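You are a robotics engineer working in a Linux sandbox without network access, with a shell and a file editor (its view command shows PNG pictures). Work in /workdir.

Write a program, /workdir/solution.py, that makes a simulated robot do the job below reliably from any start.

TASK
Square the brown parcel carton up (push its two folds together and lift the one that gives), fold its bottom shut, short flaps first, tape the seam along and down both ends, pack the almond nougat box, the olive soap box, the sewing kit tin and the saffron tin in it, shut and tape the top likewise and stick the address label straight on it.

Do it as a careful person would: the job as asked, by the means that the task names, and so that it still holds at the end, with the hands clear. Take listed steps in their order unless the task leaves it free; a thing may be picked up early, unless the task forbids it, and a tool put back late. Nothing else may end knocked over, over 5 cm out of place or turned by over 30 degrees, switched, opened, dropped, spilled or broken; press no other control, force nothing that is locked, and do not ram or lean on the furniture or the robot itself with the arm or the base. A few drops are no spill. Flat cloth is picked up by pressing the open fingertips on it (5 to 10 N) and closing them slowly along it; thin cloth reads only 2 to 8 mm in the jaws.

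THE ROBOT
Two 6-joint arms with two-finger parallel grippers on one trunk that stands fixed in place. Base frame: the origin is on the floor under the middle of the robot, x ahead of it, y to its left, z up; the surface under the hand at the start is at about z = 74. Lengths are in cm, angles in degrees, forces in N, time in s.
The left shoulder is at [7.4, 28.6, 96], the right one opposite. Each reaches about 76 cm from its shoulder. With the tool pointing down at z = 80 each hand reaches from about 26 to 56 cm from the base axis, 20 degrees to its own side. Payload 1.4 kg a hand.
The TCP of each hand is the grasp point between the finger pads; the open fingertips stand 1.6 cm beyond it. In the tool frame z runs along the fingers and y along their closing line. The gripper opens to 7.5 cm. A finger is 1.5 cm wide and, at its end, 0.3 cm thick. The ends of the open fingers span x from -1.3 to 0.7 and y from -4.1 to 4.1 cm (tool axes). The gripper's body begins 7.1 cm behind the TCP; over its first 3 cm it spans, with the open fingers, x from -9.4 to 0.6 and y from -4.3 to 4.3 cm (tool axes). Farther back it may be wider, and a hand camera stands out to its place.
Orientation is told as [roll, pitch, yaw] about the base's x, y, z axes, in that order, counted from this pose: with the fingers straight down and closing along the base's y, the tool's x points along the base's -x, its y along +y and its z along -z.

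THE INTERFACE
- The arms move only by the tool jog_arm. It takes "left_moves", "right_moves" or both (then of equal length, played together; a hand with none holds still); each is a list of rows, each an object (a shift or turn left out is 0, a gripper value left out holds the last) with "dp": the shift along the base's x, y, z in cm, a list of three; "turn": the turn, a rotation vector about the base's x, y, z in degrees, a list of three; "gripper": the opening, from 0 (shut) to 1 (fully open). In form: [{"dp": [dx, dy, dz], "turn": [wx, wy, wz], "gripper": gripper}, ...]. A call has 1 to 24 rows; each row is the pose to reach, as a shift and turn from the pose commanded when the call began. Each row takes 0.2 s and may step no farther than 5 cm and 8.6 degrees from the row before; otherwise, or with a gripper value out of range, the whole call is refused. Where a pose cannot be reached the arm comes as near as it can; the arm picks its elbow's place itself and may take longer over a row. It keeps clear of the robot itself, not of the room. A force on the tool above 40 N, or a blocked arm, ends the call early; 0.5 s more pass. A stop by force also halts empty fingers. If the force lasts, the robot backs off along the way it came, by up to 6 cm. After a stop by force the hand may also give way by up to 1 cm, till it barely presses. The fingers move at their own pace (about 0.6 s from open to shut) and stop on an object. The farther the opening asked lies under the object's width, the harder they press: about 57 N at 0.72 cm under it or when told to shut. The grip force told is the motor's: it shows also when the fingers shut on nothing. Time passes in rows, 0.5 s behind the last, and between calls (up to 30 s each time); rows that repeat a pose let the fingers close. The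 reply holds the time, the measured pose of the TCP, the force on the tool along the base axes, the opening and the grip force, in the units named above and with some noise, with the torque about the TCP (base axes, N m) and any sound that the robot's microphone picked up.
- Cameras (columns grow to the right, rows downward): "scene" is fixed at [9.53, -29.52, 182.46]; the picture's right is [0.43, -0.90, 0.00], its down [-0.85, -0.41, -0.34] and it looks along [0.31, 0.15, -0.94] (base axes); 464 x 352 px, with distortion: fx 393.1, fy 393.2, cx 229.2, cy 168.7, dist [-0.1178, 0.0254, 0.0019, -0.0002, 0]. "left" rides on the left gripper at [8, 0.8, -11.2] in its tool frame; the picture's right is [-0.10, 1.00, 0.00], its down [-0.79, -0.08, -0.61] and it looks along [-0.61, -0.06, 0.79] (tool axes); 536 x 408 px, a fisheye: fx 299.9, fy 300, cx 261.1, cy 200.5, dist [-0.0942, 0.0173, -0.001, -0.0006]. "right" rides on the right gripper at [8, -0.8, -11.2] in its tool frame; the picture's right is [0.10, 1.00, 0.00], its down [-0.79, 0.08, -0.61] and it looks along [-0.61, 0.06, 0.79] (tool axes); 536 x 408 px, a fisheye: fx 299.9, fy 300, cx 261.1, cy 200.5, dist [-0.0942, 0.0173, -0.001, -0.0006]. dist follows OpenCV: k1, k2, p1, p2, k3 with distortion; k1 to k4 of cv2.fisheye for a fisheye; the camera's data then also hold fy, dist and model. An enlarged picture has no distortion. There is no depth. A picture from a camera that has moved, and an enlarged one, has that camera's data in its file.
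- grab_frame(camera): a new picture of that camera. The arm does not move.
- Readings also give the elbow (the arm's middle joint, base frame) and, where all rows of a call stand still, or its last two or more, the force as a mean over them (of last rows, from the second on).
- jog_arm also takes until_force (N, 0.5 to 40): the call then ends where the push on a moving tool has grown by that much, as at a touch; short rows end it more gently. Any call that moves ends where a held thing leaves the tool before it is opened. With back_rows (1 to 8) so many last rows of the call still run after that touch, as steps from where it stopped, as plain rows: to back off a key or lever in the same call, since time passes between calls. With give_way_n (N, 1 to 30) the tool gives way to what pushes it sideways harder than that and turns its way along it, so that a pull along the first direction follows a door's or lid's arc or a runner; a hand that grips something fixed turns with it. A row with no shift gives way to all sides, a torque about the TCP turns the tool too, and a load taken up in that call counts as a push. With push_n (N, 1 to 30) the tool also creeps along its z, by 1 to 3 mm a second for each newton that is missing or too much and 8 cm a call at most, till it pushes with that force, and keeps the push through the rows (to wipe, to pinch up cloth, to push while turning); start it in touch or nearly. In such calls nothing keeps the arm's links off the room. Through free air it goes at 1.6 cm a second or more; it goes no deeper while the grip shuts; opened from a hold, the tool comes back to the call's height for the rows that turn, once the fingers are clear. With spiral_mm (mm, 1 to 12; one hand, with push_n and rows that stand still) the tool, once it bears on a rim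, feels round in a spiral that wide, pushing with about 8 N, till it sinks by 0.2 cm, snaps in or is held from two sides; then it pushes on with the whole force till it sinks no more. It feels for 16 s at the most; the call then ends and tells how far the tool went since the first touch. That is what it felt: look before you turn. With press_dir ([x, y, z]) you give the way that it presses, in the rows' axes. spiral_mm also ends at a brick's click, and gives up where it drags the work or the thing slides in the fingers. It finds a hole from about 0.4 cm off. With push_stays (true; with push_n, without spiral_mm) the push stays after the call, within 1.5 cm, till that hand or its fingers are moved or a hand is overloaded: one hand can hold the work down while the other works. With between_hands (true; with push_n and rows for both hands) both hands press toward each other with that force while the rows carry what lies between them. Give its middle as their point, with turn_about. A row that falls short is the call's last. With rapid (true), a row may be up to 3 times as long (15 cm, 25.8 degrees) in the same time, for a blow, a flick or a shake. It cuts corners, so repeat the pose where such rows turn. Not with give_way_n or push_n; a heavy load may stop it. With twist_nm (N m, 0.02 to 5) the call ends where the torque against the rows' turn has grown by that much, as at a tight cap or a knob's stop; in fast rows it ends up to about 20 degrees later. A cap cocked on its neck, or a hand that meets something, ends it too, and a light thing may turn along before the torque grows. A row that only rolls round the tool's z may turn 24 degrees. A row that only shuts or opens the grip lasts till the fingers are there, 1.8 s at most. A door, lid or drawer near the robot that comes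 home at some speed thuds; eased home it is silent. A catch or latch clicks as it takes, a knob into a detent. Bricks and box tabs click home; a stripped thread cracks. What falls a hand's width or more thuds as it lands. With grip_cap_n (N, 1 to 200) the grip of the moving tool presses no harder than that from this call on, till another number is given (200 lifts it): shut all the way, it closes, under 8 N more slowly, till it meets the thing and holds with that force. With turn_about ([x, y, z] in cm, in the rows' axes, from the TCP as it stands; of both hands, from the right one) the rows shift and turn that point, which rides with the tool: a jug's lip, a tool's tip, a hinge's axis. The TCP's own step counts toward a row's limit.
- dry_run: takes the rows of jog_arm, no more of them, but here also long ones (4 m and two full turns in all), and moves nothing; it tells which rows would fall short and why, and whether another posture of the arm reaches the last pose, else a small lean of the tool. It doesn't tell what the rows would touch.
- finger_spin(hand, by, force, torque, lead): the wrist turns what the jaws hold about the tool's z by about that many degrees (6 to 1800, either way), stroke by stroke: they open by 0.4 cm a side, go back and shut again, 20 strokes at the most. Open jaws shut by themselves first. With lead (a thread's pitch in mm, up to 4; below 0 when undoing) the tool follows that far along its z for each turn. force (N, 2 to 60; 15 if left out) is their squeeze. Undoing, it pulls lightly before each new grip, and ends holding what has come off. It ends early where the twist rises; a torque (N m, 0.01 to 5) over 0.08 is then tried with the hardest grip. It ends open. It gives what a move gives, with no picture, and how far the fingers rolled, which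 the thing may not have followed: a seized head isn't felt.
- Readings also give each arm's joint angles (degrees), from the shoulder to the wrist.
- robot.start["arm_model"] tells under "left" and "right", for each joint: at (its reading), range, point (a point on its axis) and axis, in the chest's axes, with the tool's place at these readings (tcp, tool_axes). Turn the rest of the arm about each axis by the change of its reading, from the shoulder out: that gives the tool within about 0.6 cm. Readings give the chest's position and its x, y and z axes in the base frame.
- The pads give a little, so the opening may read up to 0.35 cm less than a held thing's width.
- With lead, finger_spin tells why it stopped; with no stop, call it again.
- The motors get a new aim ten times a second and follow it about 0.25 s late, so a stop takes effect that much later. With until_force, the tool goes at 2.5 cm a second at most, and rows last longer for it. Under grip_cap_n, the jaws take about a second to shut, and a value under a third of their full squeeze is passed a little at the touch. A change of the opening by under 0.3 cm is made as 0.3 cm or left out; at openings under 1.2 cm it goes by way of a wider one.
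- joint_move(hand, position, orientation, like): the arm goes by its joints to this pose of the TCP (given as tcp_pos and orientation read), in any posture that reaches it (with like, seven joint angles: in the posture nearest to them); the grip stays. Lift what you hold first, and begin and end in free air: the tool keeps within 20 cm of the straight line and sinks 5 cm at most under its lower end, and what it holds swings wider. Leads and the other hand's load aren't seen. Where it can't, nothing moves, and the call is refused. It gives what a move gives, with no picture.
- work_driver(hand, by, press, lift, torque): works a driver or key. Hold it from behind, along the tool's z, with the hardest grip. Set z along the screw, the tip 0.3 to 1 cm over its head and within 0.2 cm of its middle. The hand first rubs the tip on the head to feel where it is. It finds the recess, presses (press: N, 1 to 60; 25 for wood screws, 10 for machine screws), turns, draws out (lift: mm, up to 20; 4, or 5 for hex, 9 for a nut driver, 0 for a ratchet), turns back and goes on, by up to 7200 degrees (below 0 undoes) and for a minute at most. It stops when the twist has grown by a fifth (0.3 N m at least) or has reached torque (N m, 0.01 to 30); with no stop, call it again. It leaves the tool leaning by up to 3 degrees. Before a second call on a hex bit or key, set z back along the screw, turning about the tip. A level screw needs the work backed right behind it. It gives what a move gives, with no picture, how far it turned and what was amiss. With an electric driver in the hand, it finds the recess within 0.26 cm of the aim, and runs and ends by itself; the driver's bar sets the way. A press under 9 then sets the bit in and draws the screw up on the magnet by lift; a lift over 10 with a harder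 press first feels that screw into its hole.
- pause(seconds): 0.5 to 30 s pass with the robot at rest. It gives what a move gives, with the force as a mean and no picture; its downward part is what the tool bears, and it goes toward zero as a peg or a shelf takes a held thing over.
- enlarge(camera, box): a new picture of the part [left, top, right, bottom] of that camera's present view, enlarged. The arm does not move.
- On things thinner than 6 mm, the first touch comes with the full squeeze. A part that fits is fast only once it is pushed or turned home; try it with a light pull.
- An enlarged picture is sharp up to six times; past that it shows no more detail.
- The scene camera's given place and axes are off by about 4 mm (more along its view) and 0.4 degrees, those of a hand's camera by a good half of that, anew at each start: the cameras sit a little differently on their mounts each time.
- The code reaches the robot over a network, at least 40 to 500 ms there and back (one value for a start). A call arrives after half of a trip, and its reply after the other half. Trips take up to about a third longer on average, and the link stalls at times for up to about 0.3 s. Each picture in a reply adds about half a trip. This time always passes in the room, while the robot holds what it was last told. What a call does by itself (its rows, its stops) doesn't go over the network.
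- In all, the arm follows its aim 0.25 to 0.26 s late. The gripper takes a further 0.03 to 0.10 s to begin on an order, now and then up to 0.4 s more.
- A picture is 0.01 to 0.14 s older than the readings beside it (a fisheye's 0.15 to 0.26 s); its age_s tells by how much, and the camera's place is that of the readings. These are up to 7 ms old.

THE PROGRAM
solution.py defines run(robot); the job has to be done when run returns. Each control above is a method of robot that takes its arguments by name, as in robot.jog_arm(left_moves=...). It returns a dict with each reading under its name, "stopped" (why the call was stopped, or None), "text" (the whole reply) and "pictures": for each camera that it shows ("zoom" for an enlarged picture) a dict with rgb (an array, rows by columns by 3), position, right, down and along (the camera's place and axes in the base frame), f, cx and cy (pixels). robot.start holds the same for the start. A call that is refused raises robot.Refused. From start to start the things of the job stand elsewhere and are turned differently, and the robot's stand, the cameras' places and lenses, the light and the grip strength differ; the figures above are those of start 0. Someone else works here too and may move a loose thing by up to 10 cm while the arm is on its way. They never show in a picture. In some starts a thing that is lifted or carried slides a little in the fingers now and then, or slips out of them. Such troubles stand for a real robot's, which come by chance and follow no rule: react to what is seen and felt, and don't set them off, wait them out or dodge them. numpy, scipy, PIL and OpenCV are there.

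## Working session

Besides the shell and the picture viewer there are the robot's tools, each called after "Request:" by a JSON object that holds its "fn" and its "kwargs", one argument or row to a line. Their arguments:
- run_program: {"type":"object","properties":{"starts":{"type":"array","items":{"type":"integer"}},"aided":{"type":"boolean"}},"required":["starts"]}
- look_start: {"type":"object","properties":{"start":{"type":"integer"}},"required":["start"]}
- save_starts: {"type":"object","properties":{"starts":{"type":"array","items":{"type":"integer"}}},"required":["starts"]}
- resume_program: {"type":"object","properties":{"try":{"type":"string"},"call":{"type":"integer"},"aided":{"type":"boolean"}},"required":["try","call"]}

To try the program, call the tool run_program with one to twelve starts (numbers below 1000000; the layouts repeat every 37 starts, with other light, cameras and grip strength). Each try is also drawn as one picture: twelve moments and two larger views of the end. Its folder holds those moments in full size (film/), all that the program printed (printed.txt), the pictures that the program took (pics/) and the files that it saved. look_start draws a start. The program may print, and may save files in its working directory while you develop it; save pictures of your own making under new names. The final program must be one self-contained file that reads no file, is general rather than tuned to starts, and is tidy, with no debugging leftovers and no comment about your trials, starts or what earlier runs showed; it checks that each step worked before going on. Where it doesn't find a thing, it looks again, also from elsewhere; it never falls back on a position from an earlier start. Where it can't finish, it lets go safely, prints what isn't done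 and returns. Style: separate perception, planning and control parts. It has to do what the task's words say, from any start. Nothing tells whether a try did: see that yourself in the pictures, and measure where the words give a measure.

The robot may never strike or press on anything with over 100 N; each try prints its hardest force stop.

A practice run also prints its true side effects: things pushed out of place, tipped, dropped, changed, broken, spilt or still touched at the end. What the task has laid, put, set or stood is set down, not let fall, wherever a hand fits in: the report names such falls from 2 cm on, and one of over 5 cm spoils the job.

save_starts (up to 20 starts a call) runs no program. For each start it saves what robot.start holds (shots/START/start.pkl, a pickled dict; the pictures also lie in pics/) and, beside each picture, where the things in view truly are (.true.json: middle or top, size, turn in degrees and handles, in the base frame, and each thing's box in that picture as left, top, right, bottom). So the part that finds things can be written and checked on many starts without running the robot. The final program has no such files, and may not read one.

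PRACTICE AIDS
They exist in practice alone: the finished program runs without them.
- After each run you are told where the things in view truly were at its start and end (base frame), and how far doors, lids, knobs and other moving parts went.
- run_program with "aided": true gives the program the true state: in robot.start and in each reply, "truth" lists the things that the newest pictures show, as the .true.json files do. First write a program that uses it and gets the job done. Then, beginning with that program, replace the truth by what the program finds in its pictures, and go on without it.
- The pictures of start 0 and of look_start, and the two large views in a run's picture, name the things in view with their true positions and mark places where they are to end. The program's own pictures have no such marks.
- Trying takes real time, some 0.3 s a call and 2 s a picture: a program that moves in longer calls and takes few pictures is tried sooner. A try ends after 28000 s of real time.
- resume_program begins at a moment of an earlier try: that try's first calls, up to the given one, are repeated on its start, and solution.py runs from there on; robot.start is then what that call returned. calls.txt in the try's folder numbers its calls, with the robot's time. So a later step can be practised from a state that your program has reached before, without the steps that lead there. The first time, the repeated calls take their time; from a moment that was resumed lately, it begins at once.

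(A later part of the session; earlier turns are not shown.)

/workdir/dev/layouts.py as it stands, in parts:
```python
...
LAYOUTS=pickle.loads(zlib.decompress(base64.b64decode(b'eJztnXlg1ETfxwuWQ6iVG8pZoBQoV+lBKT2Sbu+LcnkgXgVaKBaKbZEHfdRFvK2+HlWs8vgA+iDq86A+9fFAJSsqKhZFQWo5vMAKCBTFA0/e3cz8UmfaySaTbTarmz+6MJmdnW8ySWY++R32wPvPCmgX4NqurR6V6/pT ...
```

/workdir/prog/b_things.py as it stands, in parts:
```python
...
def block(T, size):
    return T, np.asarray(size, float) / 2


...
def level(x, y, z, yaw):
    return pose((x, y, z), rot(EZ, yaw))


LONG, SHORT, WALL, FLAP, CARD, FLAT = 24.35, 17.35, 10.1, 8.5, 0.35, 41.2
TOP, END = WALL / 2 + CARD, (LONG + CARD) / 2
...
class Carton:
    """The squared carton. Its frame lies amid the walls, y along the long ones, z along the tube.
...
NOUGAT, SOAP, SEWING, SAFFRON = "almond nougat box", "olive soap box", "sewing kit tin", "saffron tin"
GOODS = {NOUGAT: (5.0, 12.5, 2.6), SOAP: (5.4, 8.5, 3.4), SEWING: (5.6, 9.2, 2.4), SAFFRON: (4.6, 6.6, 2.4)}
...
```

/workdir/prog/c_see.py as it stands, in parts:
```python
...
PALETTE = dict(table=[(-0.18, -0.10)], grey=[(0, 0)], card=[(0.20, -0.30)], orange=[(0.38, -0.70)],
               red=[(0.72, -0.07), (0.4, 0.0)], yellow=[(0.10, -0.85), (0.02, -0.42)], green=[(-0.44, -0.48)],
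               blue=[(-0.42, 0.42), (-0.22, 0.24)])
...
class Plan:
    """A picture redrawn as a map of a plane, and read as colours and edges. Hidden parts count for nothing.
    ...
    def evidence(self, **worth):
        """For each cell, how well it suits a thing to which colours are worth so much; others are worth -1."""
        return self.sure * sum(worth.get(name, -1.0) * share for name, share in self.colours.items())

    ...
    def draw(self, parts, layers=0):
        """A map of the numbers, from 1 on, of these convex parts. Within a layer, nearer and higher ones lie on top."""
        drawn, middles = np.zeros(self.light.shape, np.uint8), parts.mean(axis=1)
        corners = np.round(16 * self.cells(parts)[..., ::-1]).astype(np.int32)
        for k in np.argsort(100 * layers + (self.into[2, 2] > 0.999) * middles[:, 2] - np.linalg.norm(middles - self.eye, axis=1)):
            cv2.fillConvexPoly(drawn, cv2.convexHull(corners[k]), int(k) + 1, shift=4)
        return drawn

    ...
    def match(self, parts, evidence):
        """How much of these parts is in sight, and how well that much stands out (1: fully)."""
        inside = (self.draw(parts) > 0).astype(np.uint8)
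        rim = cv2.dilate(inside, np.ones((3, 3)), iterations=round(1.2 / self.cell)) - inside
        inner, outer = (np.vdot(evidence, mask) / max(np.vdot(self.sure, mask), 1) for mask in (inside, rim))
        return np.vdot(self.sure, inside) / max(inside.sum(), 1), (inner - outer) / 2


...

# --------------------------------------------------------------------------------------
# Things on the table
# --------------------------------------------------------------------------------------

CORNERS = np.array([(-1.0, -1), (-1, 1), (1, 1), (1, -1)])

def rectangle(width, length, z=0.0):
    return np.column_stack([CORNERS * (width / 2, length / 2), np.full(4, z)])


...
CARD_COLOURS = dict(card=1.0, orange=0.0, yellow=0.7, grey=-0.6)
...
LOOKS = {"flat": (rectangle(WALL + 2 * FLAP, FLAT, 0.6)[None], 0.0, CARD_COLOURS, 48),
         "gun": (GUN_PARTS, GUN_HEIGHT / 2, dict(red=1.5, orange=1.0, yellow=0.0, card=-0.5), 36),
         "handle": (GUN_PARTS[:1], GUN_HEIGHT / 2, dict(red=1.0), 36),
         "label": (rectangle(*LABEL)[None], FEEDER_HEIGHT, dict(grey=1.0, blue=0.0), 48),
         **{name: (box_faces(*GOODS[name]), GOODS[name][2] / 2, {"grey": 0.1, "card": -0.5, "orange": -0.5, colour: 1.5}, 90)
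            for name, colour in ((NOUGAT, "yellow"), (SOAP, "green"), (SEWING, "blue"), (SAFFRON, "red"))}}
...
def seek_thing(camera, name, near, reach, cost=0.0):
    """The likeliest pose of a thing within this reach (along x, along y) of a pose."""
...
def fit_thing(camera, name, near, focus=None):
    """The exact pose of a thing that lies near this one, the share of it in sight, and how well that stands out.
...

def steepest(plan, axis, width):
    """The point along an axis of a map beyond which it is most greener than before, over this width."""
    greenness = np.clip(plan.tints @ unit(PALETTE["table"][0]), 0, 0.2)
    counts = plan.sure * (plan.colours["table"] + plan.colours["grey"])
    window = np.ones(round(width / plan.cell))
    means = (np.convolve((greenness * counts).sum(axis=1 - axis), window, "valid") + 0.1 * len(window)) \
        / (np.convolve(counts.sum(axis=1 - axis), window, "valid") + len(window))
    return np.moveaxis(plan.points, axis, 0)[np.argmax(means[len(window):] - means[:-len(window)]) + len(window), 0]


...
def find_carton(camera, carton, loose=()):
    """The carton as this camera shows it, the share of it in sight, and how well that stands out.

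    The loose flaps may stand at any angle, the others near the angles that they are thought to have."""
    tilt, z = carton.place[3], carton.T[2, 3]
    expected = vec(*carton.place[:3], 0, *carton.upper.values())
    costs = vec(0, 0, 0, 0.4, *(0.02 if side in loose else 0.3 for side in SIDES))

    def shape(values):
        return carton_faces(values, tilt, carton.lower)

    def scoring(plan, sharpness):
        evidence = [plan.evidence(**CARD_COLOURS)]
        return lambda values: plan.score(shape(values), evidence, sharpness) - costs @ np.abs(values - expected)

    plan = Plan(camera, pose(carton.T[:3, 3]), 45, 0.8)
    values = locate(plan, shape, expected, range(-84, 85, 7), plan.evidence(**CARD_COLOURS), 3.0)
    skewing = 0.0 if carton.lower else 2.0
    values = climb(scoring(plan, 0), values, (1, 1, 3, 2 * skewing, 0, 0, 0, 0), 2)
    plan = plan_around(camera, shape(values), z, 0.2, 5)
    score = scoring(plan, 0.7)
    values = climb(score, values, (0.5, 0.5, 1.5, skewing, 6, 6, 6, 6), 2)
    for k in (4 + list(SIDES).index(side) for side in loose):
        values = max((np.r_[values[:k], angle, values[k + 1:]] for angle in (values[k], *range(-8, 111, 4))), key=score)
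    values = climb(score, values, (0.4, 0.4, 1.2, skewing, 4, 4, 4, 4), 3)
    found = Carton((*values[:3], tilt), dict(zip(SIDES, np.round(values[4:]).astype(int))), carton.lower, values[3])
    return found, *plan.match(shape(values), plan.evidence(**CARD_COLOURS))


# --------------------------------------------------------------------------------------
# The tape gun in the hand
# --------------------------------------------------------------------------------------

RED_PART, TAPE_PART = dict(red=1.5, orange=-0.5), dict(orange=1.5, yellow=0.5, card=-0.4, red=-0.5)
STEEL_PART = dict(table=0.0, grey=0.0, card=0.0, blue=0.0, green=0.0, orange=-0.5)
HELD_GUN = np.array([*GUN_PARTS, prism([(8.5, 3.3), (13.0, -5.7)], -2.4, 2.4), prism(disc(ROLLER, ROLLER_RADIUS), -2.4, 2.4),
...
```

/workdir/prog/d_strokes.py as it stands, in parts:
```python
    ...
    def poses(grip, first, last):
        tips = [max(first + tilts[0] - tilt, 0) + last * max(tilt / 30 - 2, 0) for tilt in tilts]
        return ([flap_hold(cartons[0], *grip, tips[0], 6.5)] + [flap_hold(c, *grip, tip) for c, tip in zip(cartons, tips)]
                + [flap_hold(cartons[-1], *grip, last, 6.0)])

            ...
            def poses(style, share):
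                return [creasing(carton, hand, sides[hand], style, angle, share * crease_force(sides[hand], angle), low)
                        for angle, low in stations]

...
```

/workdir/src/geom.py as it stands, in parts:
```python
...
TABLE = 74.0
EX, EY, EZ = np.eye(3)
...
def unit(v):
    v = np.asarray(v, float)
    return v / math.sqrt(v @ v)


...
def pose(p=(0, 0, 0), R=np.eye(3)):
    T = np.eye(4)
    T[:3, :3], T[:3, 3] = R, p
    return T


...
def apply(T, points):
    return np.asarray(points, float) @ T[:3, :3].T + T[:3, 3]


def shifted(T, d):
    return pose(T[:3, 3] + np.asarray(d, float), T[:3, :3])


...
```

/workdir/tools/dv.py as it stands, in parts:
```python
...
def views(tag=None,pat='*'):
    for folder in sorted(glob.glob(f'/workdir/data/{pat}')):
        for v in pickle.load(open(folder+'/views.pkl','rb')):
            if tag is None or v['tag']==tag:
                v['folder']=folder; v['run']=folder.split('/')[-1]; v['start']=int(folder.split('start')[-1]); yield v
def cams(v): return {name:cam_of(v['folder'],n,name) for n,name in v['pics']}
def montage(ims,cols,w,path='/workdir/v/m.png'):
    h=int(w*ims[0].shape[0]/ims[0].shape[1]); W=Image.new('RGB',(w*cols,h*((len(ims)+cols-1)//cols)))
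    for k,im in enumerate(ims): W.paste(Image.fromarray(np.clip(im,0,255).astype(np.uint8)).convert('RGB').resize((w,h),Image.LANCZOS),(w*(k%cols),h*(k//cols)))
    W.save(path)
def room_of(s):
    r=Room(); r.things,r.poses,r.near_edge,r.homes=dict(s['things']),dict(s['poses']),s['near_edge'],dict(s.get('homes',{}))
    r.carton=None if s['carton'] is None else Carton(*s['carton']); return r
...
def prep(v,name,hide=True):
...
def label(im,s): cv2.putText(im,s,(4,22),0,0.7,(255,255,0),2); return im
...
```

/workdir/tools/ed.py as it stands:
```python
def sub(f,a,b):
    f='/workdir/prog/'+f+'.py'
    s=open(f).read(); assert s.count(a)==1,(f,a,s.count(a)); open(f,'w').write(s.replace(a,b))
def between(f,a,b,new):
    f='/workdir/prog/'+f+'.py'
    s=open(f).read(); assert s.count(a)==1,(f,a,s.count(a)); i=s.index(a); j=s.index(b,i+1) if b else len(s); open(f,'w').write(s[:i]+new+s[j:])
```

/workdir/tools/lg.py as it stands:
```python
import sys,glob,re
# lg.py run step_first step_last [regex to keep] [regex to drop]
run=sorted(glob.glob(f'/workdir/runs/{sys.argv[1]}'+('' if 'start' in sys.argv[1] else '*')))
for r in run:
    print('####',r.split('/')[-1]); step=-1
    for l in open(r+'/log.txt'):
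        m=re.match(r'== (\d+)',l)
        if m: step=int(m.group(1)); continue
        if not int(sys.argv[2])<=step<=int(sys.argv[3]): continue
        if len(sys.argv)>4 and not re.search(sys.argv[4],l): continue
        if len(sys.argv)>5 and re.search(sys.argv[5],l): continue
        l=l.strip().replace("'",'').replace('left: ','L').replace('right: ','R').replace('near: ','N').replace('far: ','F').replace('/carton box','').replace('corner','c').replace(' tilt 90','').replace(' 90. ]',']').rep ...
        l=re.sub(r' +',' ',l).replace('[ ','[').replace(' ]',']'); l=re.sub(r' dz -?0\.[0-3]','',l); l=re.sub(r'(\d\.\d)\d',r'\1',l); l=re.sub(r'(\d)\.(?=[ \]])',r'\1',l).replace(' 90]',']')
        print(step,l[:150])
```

View /workdir/v/n.png

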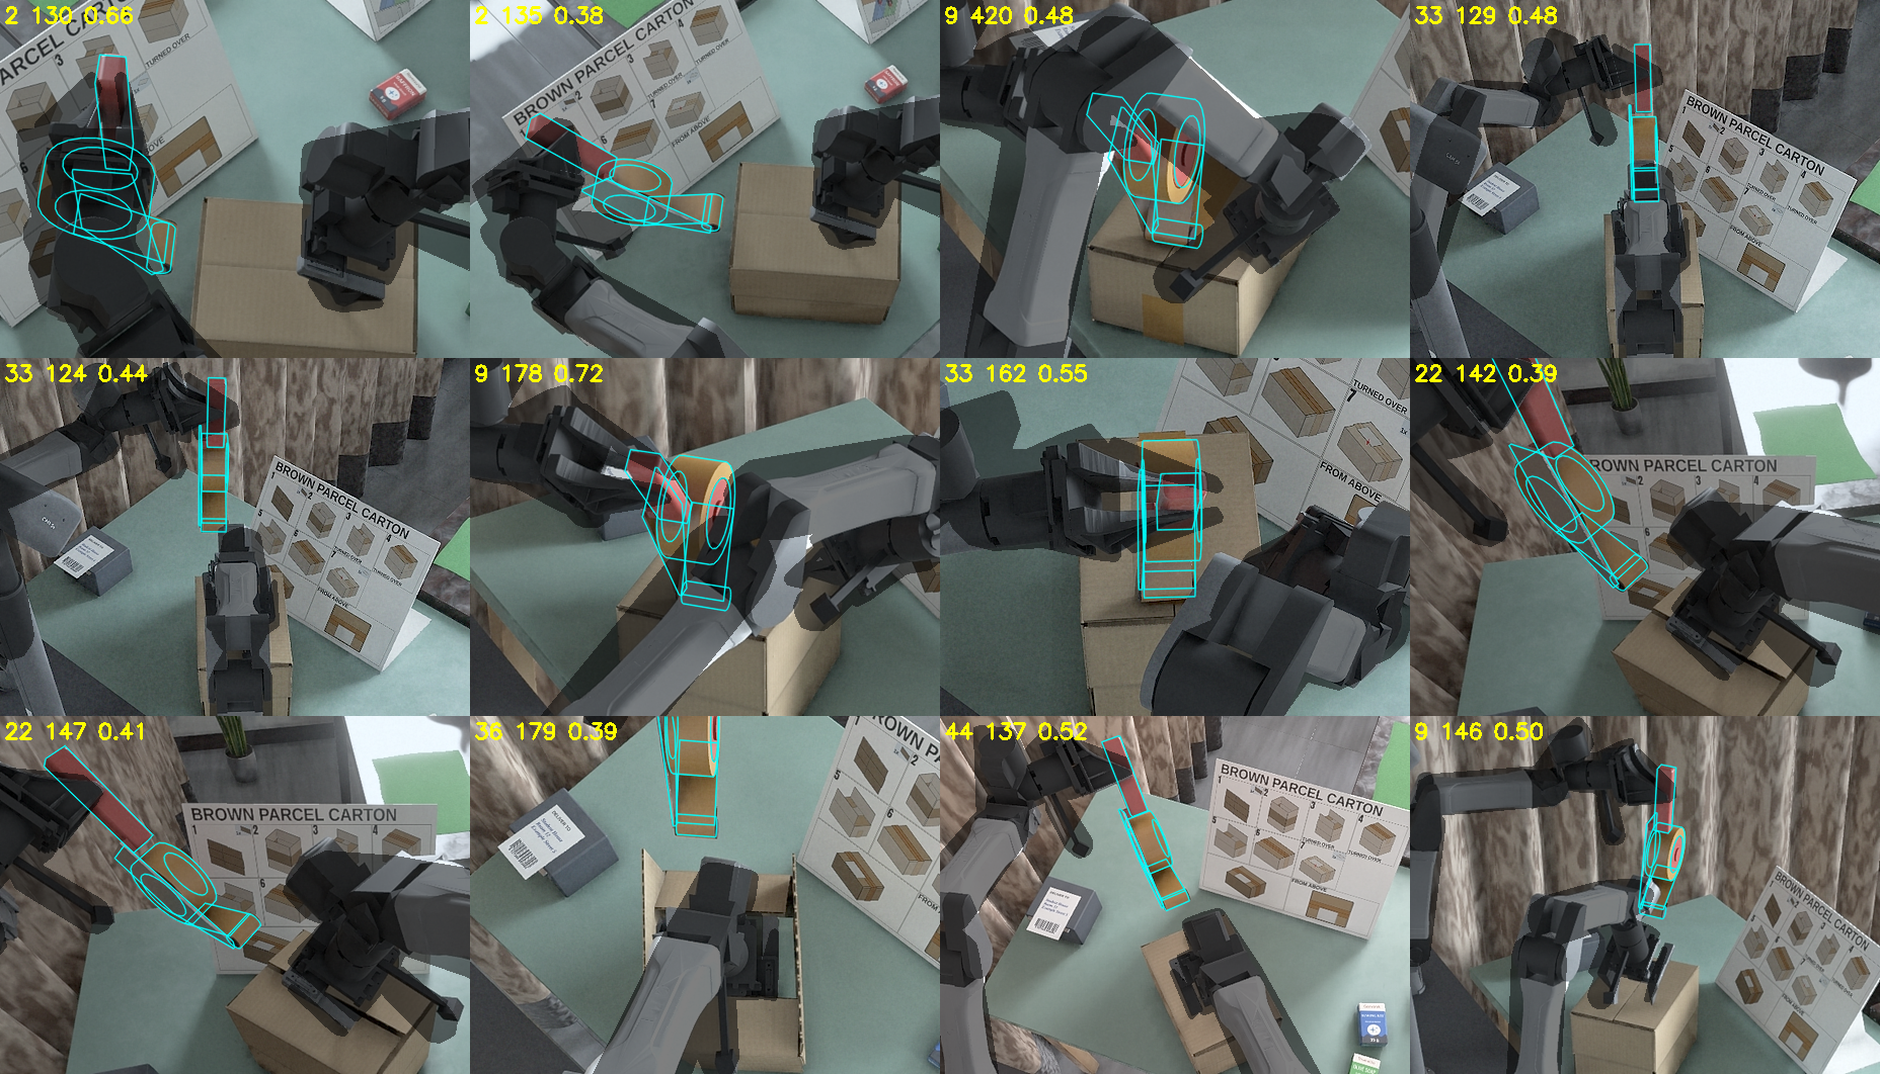

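```bash
cd /workdir; export OMP_NUM_THREADS=1 OPENBLAS_NUM_THREADS=1; cat > /tmp/l.py <<'E'
exec(open('/workdir/tools/dv.py').read())
exec(open('/workdir/dev/layouts.py').read())
from collections import Counter
print(Counter(k for L in LAYOUTS.values() for k in L['room']['things']))
for k in (0,9,20):
    print(k,LAYOUTS[k]['room']['near_edge'])
    for n,B in LAYOUTS[k]['room']['things'].items():
        if n not in (*GOODS,'gun','flat','table','trunk','label'): print('  ',n,[(T[:3,3].round(),h.round(1)) for T,h in B])
print(sorted(round(L['room']['near_edge']) for L in LAYOUTS.values()))
E
python3 /tmp/l.py; cat tools/lib.py | head -40; cat /tmp/sr.py
```

```text
Counter({'table': 37, 'trunk': 37, 'wall': 37, 'flat': 37, 'gun': 37, 'label': 37, 'leaflet': 37, 'rest': 37, 'almond nougat box': 37, 'olive soap box': 37, 'sewing kit tin': 37, 'saffron tin': 37})
0 20.650000000000027
   wall [(array([ 40.,  72., 115.]), array([80. , 18.5, 55. ]))]
   leaflet [(array([ 75., -41.,  84.]), array([ 5. , 50. , 15.8]))]
   rest [(array([ 38., -54.,  76.]), array([2.2, 4.5, 1.9])), (array([ 33., -70.,  78.]), array([9.5, 1.2, 3.6]))]
9 26.20000000000004
   wall [(array([ 40.,  69., 115.]), array([80. , 21.1, 55. ]))]
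   leaflet [(array([ 83., -38.,  84.]), array([ 5. , 50. , 15.8]))]
   rest [(array([ 42., -59.,  76.]), array([2.2, 4.5, 1.9])), (array([ 38., -75.,  78.]), array([9.5, 1.2, 3.6])), (array([ 55., -59.,  77.]), array([3.4, 0.8, 2.8])), (array([ 55., -75.,  76.]), array([ 8.5, 10.4,  2.4])), (array([ 42., -91.,  76.]), array([2.2, 3.3, 1.9]))]
20 20.800000000000026
   wall [(array([ 40.,  75., 115.]), array([80. , 15.4, 55. ]))]
   leaflet [(array([ 71., -12.,  84.]), array([ 5. , 50. , 15.8]))]
   rest [(array([ 38., -49.,  76.]), array([2.2, 4.5, 1.9])), (array([ 33., -65.,  78.]), array([9.5, 1.2, 3.6]))]
[16, 16, 16, 17, 17, 17, 18, 19, 20, 21, 21, 21, 21, 21, 21, 21, 21, 21, 21, 21, 21, 21, 21, 25, 26, 26, 26, 26, 27, 27, 27, 30, 31, 31, 31, 31, 36]
import pickle,json,glob,sys,os
for f in ('a_geom','b_things','c_see','d_plan','d_strokes','e_control','f_eyes','g_job'):
    if os.path.exists(f'/workdir/prog/{f}.py'): exec(compile(open(f'/workdir/prog/{f}.py').read(),f'/workdir/prog/{f}.py','exec'))
np.set_printoptions(suppress=True, linewidth=200, precision=2)
def truth1(s,pat='*'):
    T={}
    for f in sorted(glob.glob(f'/workdir/shots/{s}/pics/{pat}.true.json')):
        d=json.load(open(f)); d=d if isinstance(d,list) else d.get('things',d)
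        T.update({t['name'].replace('brown parcel carton ',''):t for t in d})
    return T
def truth(s):
    T={}
    if s%37==3: T['red tape gun']=dict(centre=[55.,32.5,76.9],yaw=0.)
    for k in range(s%37,200,37): T.update(truth1(k))
    T.update(truth1(s))
    return T
def start_of(s): return pickle.load(open(f'/workdir/shots/{s}/start.pkl','rb'))
def scene_of(s): return Camera(start_of(s)['pictures']['scene'])
BOUNDS={22:(17,47,57,14),10:(21,58,64.7,17),15:(19,48,60,14),35:(30,63,75,27)}
def bounds(s): return BOUNDS.get(s%37) or pickle.load(open(f'/workdir/prog/bounds/b{s%37}.pkl','rb'))
def layout(s,room=None):
    T=truth(s); room=room or Room(); room.near_edge,left,foot,end=bounds(s)
    g=T['red tape gun']; l=T['address label']; c=T['inside']; yaw=c['yaw']+90
    room.put('flat',level(*(np.r_[c['top'][:2],74]+4.5*heading(yaw)-8.5*heading(yaw+90)),yaw))
    room.put('gun',level(*g['centre'],g['yaw'])); room.put('label',level(*l['centre'],l['yaw']+90))
    room.things.update(wall=[span((-40,left+.5,60),(120,90,170))],leaflet=leaflet_blocks(foot,end))
    room.things['rest']=[block(level(*t['centre'],t['yaw']),t['size']) for k,t in T.items() if 'size' in t and 'centre' in t and t['centre'][1]<-20 and k not in GOODS and 'leaflet' not in k and t['centre'][2]<85]
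    for k in GOODS: room.put(k,level(*T[k]['centre'],T[k]['yaw']))
    return room
def why(body,q,room,without=(),balls=None):
    lim=np.minimum(q-JOINT_LOW,JOINT_HIGH-q); B=body.at_joints(q); T=arm_frames(body.hand,q)[-1]; out=[]
    items=[(k,b) for k,bs in room.things.items() if k not in without for b in bs]+([(f'c{i}',b) for i,b in enumerate(room.carton.blocks(without))] if room.carton is not None and 'carton' not in without else [])
    g,k,b=min(((Obstacles([b]).gap(B),k,b) for k,b in items),key=lambda e:e[0]); o=Obstacles([b]); i=np.argmin([o.gap(B[i:i+1]) for i in range(len(B))])
    return f'{g:.1f} {k}{np.round(apply(inv(T),B[i,:3])).astype(int).tolist()}'.replace(', ',',')
exec(open('/workdir/tools/dv.py').read())
O=sorted([o for f in glob.glob('/tmp/s_*.pkl') for o in pickle.load(open(f,'rb'))],key=lambda o:o['s']); bad=set()
for name in ('gun','label','flat',*GOODS):
    good=[o['r'][name] for o in O if np.hypot(*o['r'][name][0][:2])<3]
    E=np.array([g[0] for g in good]); print(name,len(good),'mean',E.mean(0),'sd',E.std(0),'q',np.percentile([g[2] for g in good],[0,5,50]))
    print('    ',[(o['s'],'v%.1f q%.2f tv%.1f'%(o['r'][name][1],o['r'][name][2],o['r'][name][4])) for o in O if not np.hypot(*o['r'][name][0][:2])<3 and o['r'][name][4]>0.3], 'max q of hidden',max([o['r'][name][2] for o in O if not np.hypot(*o['r'][name][0][:2])<3 and o['r'][name][1]>0.6]+[0]))
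    bad|={o['s'] for o in O if not np.hypot(*o['r'][name][0][:2])<3 and o['r'][name][4]>0.6}
D=np.array([vec(*o['b'])-vec(*o['tb'])[[0,2,3]] for o in O]); print(np.median(D,0)); print([(o['s'],*d.round().astype(int).tolist()) for o,d in zip(O,D) if np.abs(d).max()>3])
bad|={o['s'] for o,d in zip(O,D) if np.abs(d).max()>4}
montage([o['im'] for o in O if o['s'] in bad][:20],5,380,'/workdir/v/n.png')
```

```bash
cd /workdir; export OMP_NUM_THREADS=1 OPENBLAS_NUM_THREADS=1; cat > /tmp/m.py <<'E'
exec(open('/workdir/tools/dv.py').read())
ims=[]
for tag in ('label before pinch','label pinched','label zoom','tape'):
    for v in list(views(tag))[:4 if tag!='tape' else 8][:6]:
        for n,c in cams(v).items(): ims.append(label(cv2.resize((255*(c.rgb/255.)**0.7).astype(np.uint8),(400,304)),f"{v['start']} {v['n']}"))
montage(ims,6,310)
E
python3 /tmp/m.py
```

```text
(no output)
```

View /workdir/v/m.png

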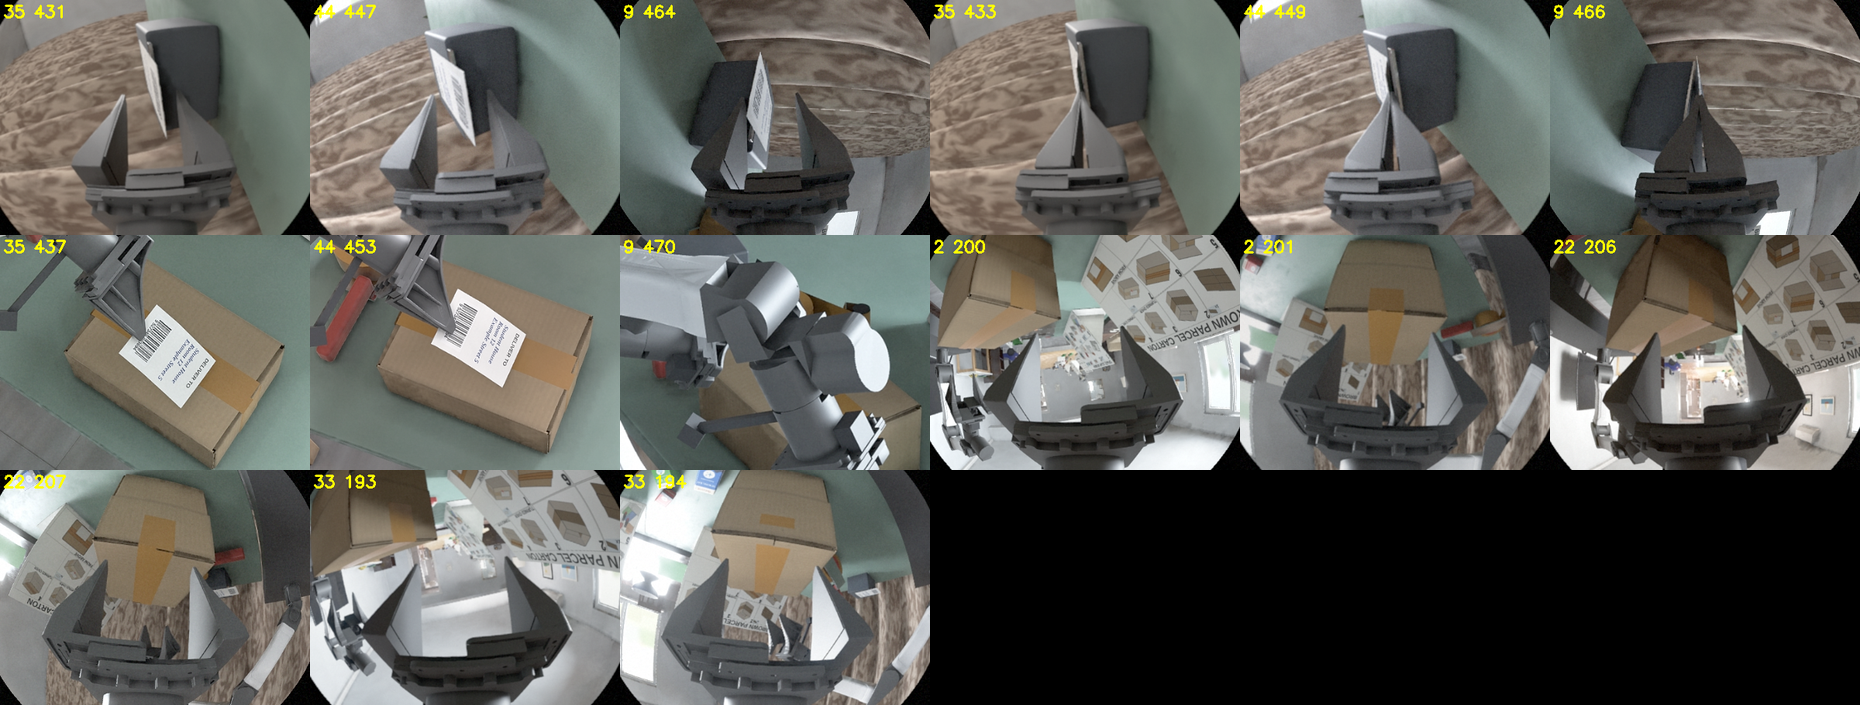

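```bash
cd /workdir; export OMP_NUM_THREADS=1 OPENBLAS_NUM_THREADS=1; cat > /tmp/e.py <<'E'
exec(open('/workdir/tools/ed.py').read())
sub('c_see','def steepest(plan','''def print_on(camera, name, T):
    """How much lighter the light parts of a good's top are than its dark ones."""
    width, length, height = GOODS[name]
    plan = Plan(camera, T @ pose((0, 0, height / 2)), (width / 2 - 0.7, length / 2 - 0.7), 0.15)
    dark, light = np.percentile(plan.light[plan.seen], (20, 92)) if plan.seen.any() else (1, 1)
    return (light + 5) / (dark + 5)


def find_clutter(camera, known):
    """Blocks for the small things that stand among the goods, other than these known parts."""
    plans = [Plan(camera, pose((46, -48, TABLE + z)), (28, 22), 0.3) for z in (0.3, 3.4)]
    taken = np.all([plan.seen & (plan.colours["table"] < 0.4) & ~ndimage.binary_dilation(plan.draw(known) > 0, iterations=2)
                    for plan in plans], axis=0)
    numbers, count = ndimage.label(ndimage.binary_opening(taken, np.ones((3, 3))))
    outlines = [cv2.minAreaRect(plans[0].points[numbers == k + 1][:, :2].astype(np.float32)) for k in range(count)]
    return [block(level(*middle, TABLE + 2.8, yaw), (*size, 5.6)) for middle, size, yaw in outlines if 4 < np.prod(size) < 90]


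def steepest(plan''')
sub('c_see','''    return found, *plan.match(shape(values), plan.evidence(**CARD_COLOURS))
''','''    return found, *plan.match(shape(values), plan.evidence(**CARD_COLOURS))


def tape_on(camera, frame, length):
    """For each cm along the frame's x axis that is in sight, whether it is more orange than the card beside it."""
    plan = Plan(camera, frame, (length / 2, 7), 0.25)
    orange = np.where(plan.seen, plan.tints @ unit(np.subtract(*PALETTE["orange"], *PALETTE["card"])), np.nan)
    return orange
''')
between('c_see','# --------------------------------------------------------------------------------------\n# The tape gun in the hand','RED_PART, TAPE','''# --------------------------------------------------------------------------------------
# Things in the hand
# --------------------------------------------------------------------------------------

''')
E
python3 /tmp/e.py; cat > /tmp/t.py <<'E'
exec(open('/workdir/tools/dv.py').read())
ims=[]
def show(o,s):
    o=o-np.nanmedian(o[:,np.r_[2:12,-12:-2]]); return label(cv2.resize(cv2.applyColorMap(np.uint8(np.clip(np.nan_to_num(o,nan=-1)*400+80,0,255)),cv2.COLORMAP_JET)[...,::-1].copy(),(170,260)),s)
for v in views('carton'):
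    if v['phase'].startswith(('tape_seam','lay_down')):
        cam=prep(v,'zoom'); c,_,q=find_carton(cam,room_of(v['room']).carton); c=Carton((*c.place[:3],90),90,c.lower) if c.place[3] else Carton((*c.place[:3],90),90,0)
        ims.append(show(tape_on(cam,c.T@level(0,0,TOP+CARD,90),LONG),f"{v['start']} {v['phase'][0]}"))
montage(ims,13,140)
for v in views('survey zoom'):
    if v['pics'] and v['n']==max(w['n'] for w in views('survey zoom',v['run'])):
        cam=prep(v,'zoom'); s=''; known=[]
        for name in GOODS:
            T,vis,q=fit_thing(cam,name,seek_thing(cam,name,level(46,-35,0,0),(28,28))); s+=' %s v%.1f q%.2f p%.2f'%(name[:4],vis,q,print_on(cam,name,T)); known+=list(apply(T,LOOKS[name][0]))
        known+=list(apply(room_of(v['room']).poses['flat'],LOOKS['flat'][0]))
        rest=room_of(v['room']).things['rest']; I=[T for T,h in rest if abs(h[1]-4.5)<.1]
        print(v['start'],s,'insert %.2f'%print_on(cam,SEWING,shifted(I[0],0.7*EZ)) if I else ''); print('    ',[(*T[:2,3].round().astype(int).tolist(),*(2*h[:2]).round().astype(int).tolist()) for T,h in find_clutter(cam,np.array(known))],'true',[(*T[:2,3].round().astype(int).tolist(),*(2*h[:2]).round().astype(int).tolist()) for T,h in rest if T[1,3]>-68])
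E
python3 /tmp/t.py
```

```text
2  almo v1.0 q0.53 p1.30 oliv v1.0 q0.58 p1.83 sewi v1.0 q0.66 p1.85 saff v1.0 q0.65 p1.89 insert 3.58
     [(33, -61, 17, 2), (37, -45, 5, 9), (50, -46, 2, 8)] true [(38, -44, 4, 9)]
22  almo v1.0 q0.59 p1.40 oliv v1.0 q0.59 p1.93 sewi v1.0 q0.62 p1.92 saff v1.0 q0.71 p2.09 insert 3.63
     [(28, -67, 3, 5), (32, -58, 9, 5)] true [(32, -59, 4, 9), (45, -59, 7, 2)]
31  almo v1.0 q0.55 p1.32 oliv v1.0 q0.54 p1.88 sewi v1.0 q0.67 p1.97 saff v1.0 q0.62 p1.91 insert 2.67
     [(43, -64, 4, 9), (56, -65, 2, 7)] true [(42, -64, 4, 9), (55, -64, 7, 2)]
33  almo v0.5 q0.66 p1.34 oliv v1.0 q0.11 p1.39 sewi v1.0 q0.12 p1.68 saff v0.5 q0.43 p2.91 insert 1.58
     [(21, -33, 14, 1), (31, -62, 15, 3), (48, -49, 5, 3)] true [(32, -49, 4, 9)]
35  almo v1.0 q0.57 p1.31 oliv v1.0 q0.58 p1.92 sewi v1.0 q0.69 p2.02 saff v1.0 q0.63 p1.97 insert 3.41
     [(43, -58, 14, 2), (47, -44, 9, 4), (60, -44, 7, 2)] true [(43, -60, 19, 2), (48, -44, 4, 9), (60, -44, 7, 2), (60, -60, 17, 21)]
36  almo v1.0 q0.49 p1.35 oliv v1.0 q0.59 p1.92 sewi v1.0 q0.68 p2.02 saff v1.0 q0.68 p2.00 insert 2.46
     [(20, -67, 5, 3), (38, -64, 4, 9), (51, -64, 2, 8), (70, -32, 11, 7), (71, -64, 6, 11)] true [(38, -64, 4, 9)]
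41  almo v1.0 q0.61 p1.38 oliv v1.0 q0.68 p2.02 sewi v1.0 q0.75 p1.94 saff v1.0 q0.59 p2.33 insert 2.65
     [(33, -64, 9, 5), (46, -65, 3, 7)] true [(32, -64, 4, 9), (45, -64, 7, 2)]
44  almo v1.0 q0.59 p1.27 oliv v1.0 q0.56 p1.82 sewi v1.0 q0.64 p1.78 saff v1.0 q0.70 p1.89 insert 3.11
     [(39, -65, 10, 2), (43, -53, 4, 9), (56, -53, 2, 7), (73, -63, 1, 15), (73, -50, 5, 2)] true [(42, -54, 4, 9), (55, -54, 7, 2)]
47  almo v1.0 q0.13 p1.48 oliv v1.0 q0.03 p1.21 sewi v0.9 q0.61 p2.85 saff v1.0 q0.67 p2.22 insert 2.87
     [(19, -58, 1, 24), (34, -62, 2, 16), (51, -48, 3, 7)] true [(38, -49, 4, 9), (50, -49, 7, 2), (33, -65, 19, 2), (50, -65, 17, 21)]
53  almo v1.0 q0.57 p1.30 oliv v1.0 q0.57 p1.96 sewi v1.0 q0.72 p2.02 saff v1.0 q0.67 p1.97 insert 3.60
     [(33, -63, 14, 2), (37, -49, 9, 5), (50, -49, 2, 8)] true [(38, -49, 4, 9)]
54  almo v1.0 q0.57 p1.28 oliv v1.0 q0.55 p1.75 sewi v1.0 q0.70 p1.83 saff v1.0 q0.66 p1.91 insert 2.94
     [(49, -68, 5, 2), (52, -58, 9, 5), (64, -68, 4, 19), (65, -58, 2, 7)] true [(52, -59, 4, 9)]
9  almo v1.0 q0.66 p1.38 oliv v1.0 q0.73 p1.88 sewi v1.0 q0.70 p1.92 saff v1.0 q0.57 p1.99 insert 3.15
     [(54, -68, 4, 20), (56, -59, 3, 7), (72, -28, 4, 4), (73, -66, 9, 2), (73, -56, 5, 2)] true [(42, -59, 4, 9), (55, -59, 7, 2)]
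```

View /workdir/v/m.png

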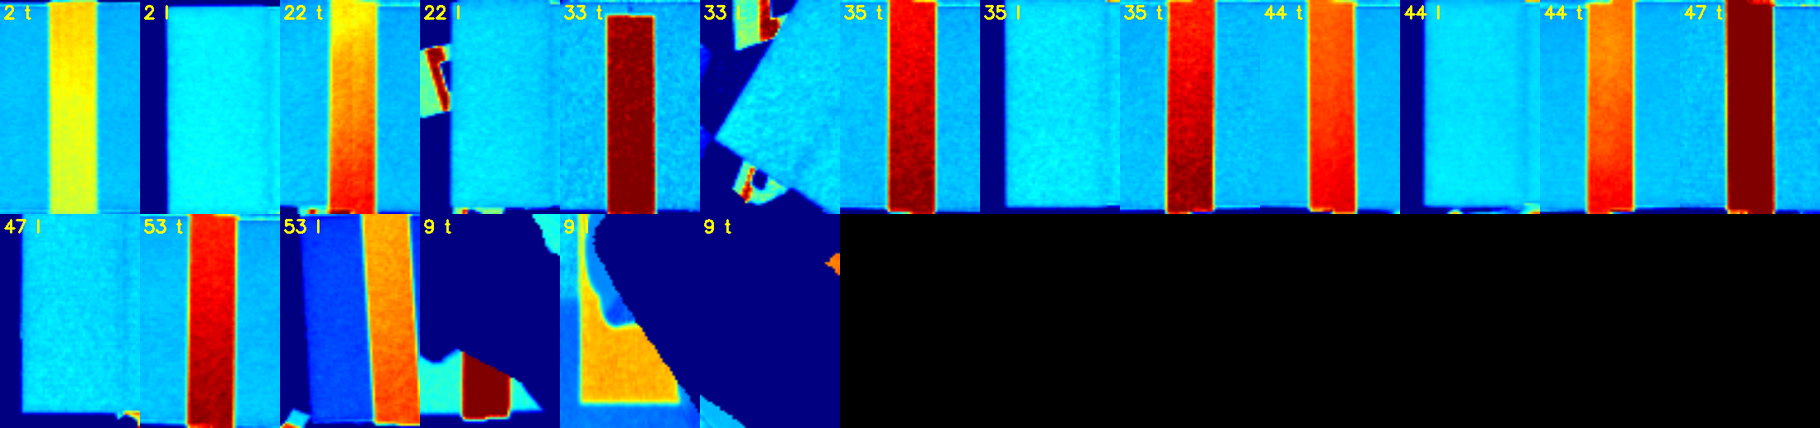

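```bash
cd /workdir; export OMP_NUM_THREADS=1 OPENBLAS_NUM_THREADS=1; cat > /tmp/t.py <<'E'
exec(open('/workdir/tools/dv.py').read())
def meas(cam,name,T):
    w,l,h=GOODS[name]; plan=Plan(cam,T@pose((0,0,h/2)),(w/2+3,l/2+3),0.2); top=plan.draw(apply(T,[rectangle(w-1,l-1,h/2)]))>0
    bare=plan.seen&(plan.colours['table']>0.7)
    if not bare.any() or not (top&plan.seen).any(): return ''
    return '%.2f'%(np.median(plan.light[top&plan.seen])/np.median(plan.light[bare]))
for v in views('survey zoom'):
    if v['pics'] and v['n']==max(w['n'] for w in views('survey zoom',v['run'])):
        cam=prep(v,'zoom'); R=room_of(v['room']); I=[T for T,h in R.things['rest'] if abs(h[1]-4.5)<.1]; s=''
        for near in (R.poses[SEWING],shifted(I[0],-0.7*EZ)):
            T,vis,q=fit_thing(cam,SEWING,seek_thing(cam,SEWING,near,(3,3))); s+=' v%.1f q%.2f m%s |'%(vis,q,meas(cam,SEWING,T))
        print(v['start'],s,[meas(cam,n,fit_thing(cam,n,R.poses[n])[0]) for n in GOODS])
for v in views('close'):
    if v['name'] in GOODS:
        cam=prep(v,'right'); T=fit_thing(cam,v['name'],seek_thing(cam,v['name'],room_of(v['room']).poses[v['name']],(12,12),0.3))[0]; print(v['name'][:4],meas(cam,v['name'],T),end=' ')
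E
python3 /tmp/t.py; python3 tools/lg.py 133_start41 1 1 | head -20; python3 tools/lg.py 133_start53 4 4 | head; python3 tools/lg.py 133 11 11 'label' | grep -v '####'
```

```text
2  v1.0 q0.66 m1.43 | v0.7 q0.59 m0.27 | ['2.34', '1.49', '1.43', '1.40']
22  v1.0 q0.61 m0.88 | v0.8 q0.64 m0.33 | ['1.91', '1.18', '0.86', '1.07']
31  v1.0 q0.66 m1.23 | v0.9 q0.55 m0.40 | ['1.86', '1.97', '1.24', '0.98']
33  v0.0 q0.49 m | v0.4 q0.40 m0.61 | ['2.11', '', '', '0.68']
35  v1.0 q0.69 m1.33 | v1.0 q0.51 m0.49 | ['2.23', '1.16', '1.33', '1.02']
36  v1.0 q0.68 m1.49 | v1.0 q0.56 m0.46 | ['2.17', '1.31', '1.49', '1.21']
41  v1.0 q0.75 m1.51 | v1.0 q0.61 m0.44 | ['1.67', '1.18', '1.51', '0.92']
44  v1.0 q0.65 m1.06 | v1.0 q0.51 m0.44 | ['2.05', '1.40', '1.06', '1.27']
47  v0.6 q0.57 m0.93 | v0.9 q0.61 m0.36 | ['', '1.98', '1.06', '0.98']
53  v1.0 q0.72 m1.14 | v0.7 q0.57 m0.30 | ['2.07', '1.24', '1.14', '0.97']
54  v1.0 q0.70 m1.32 | v1.0 q0.56 m0.45 | ['1.86', '1.08', '1.33', '1.38']
9  v1.0 q0.70 m1.11 | v0.8 q0.72 m0.37 | ['2.21', '0.96', '1.11', '0.87']
almo 2.24 oliv 1.04 sewi 1.11 saff 1.29 almo 1.98 almo 2.15 oliv 1.07 sewi 2.10 saff 0.99 almo 1.10 almo 1.75 oliv 1.18 sewi 0.92 saff 1.33 almo 1.74 oliv 1.10 sewi 1.11 saff 0.91 almo 1.62 almo 2.32 oliv 1.72 sewi 2.70 sewi 0.99 saff 1.31 #### 133_start41
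1 flat [32.0 -15.1] -16 moved [0 0]
1 STOP 17 square_up/pop stopped in row 3 (left hand): the arm was blocked (hand on something outside); the commanded pose is now the m
1 flat [40.8 -22.3] -1 moved [11.4 15]
1 flat [40.8 -22.3] -1 moved [0 0]
1 flat [40.3 -20.3] -2 moved [2.1 1]
1 flat [40.3 -20.3] -2 moved [0 0]
1 flat [39.8 -18.8] -3 moved [1.6 1]
1 flat [39.8 -18.8] -3 moved [0 0]
1 flat [39.3 -17.8] -4 moved [1.1 1]
1 FAILED 56 Traceback (most recent call last):
1 File "solution.py",line 1847,in run
1 step(arms,eyes); arms.dump()
1 ~~~~^^^^^^^^^^^^
1 File "solution.py",line 1282,in square_up
1 raise Failure("the flat carton does not give")
1 <run_path>.Failure: the flat carton does not give
1 
#### 133_start53
4 [202] lay_down [45.6 -1.4 -63.3] moved [-0.9 -4.7 -39.6] c 88.5 dz 5.3 {N-1,R100,L93} {}
4 [213] stand_at [48.4 8.0 -91.0] moved [6.5 3.1 -45] c 88.5 dz 4.0 {R0,N1,F90} {}
4 [224] stand_at [47.6 8.2 -95.2] moved [7.2 4.7 -50.8] c 88.5 dz 4.0 {R0,N1,F90} {}
4 [236] stand_at [48.8 9.5 -94.4] moved [8.3 6 -50] c 88.5 dz 4.0 {R0,N2,F90} {}
4 [248] stand_at [49.8 11 -94.1] moved [9.4 7.5 -49.6] c 88.5 dz 4.0 {R0,N2,F90} {}
4 [258] slide [40.4 10.0 31.4 0] moved [-1.5 5.1 77.5] c 88.5 tilt 0 dz 5.3 {F-1,R0} {F90,R98}
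4 [266] slide [47.2 10.1 -38.4 0] moved [5.2 5.2 7.5] c 88.5 tilt 0 dz 2.5 {R1,F0} {R98}
11 [427] label [52.8 54.4 81.5] moved [0 0]
11 [452] stick_label [45.8 4.2 -0.2] moved [0 0 0.3] c 88.3 {L90,N90,F90} {L90}
11 label [-4 -0 5.1] yaw -1 tilt 0
11 [443] label [50.5 42.5 81.5] moved [0 0]
11 [468] stick_label [43.2 3.1 -2.1] moved [-0 -0.1 0] c 87.7 dz -0.5 {L90,N90,F90} {}
11 label [-3 0.9 5.1] yaw -1 tilt 0
11 [460] label [46.7 39 81.5] moved [0 0]
11 [485] stick_label [43.3 -3.3 3.1] moved [0 0 0] c 91.0 dz -0.5 {L90,N90} {}
11 label [-3.8 -0.9 5.1] yaw 2 tilt 0
```

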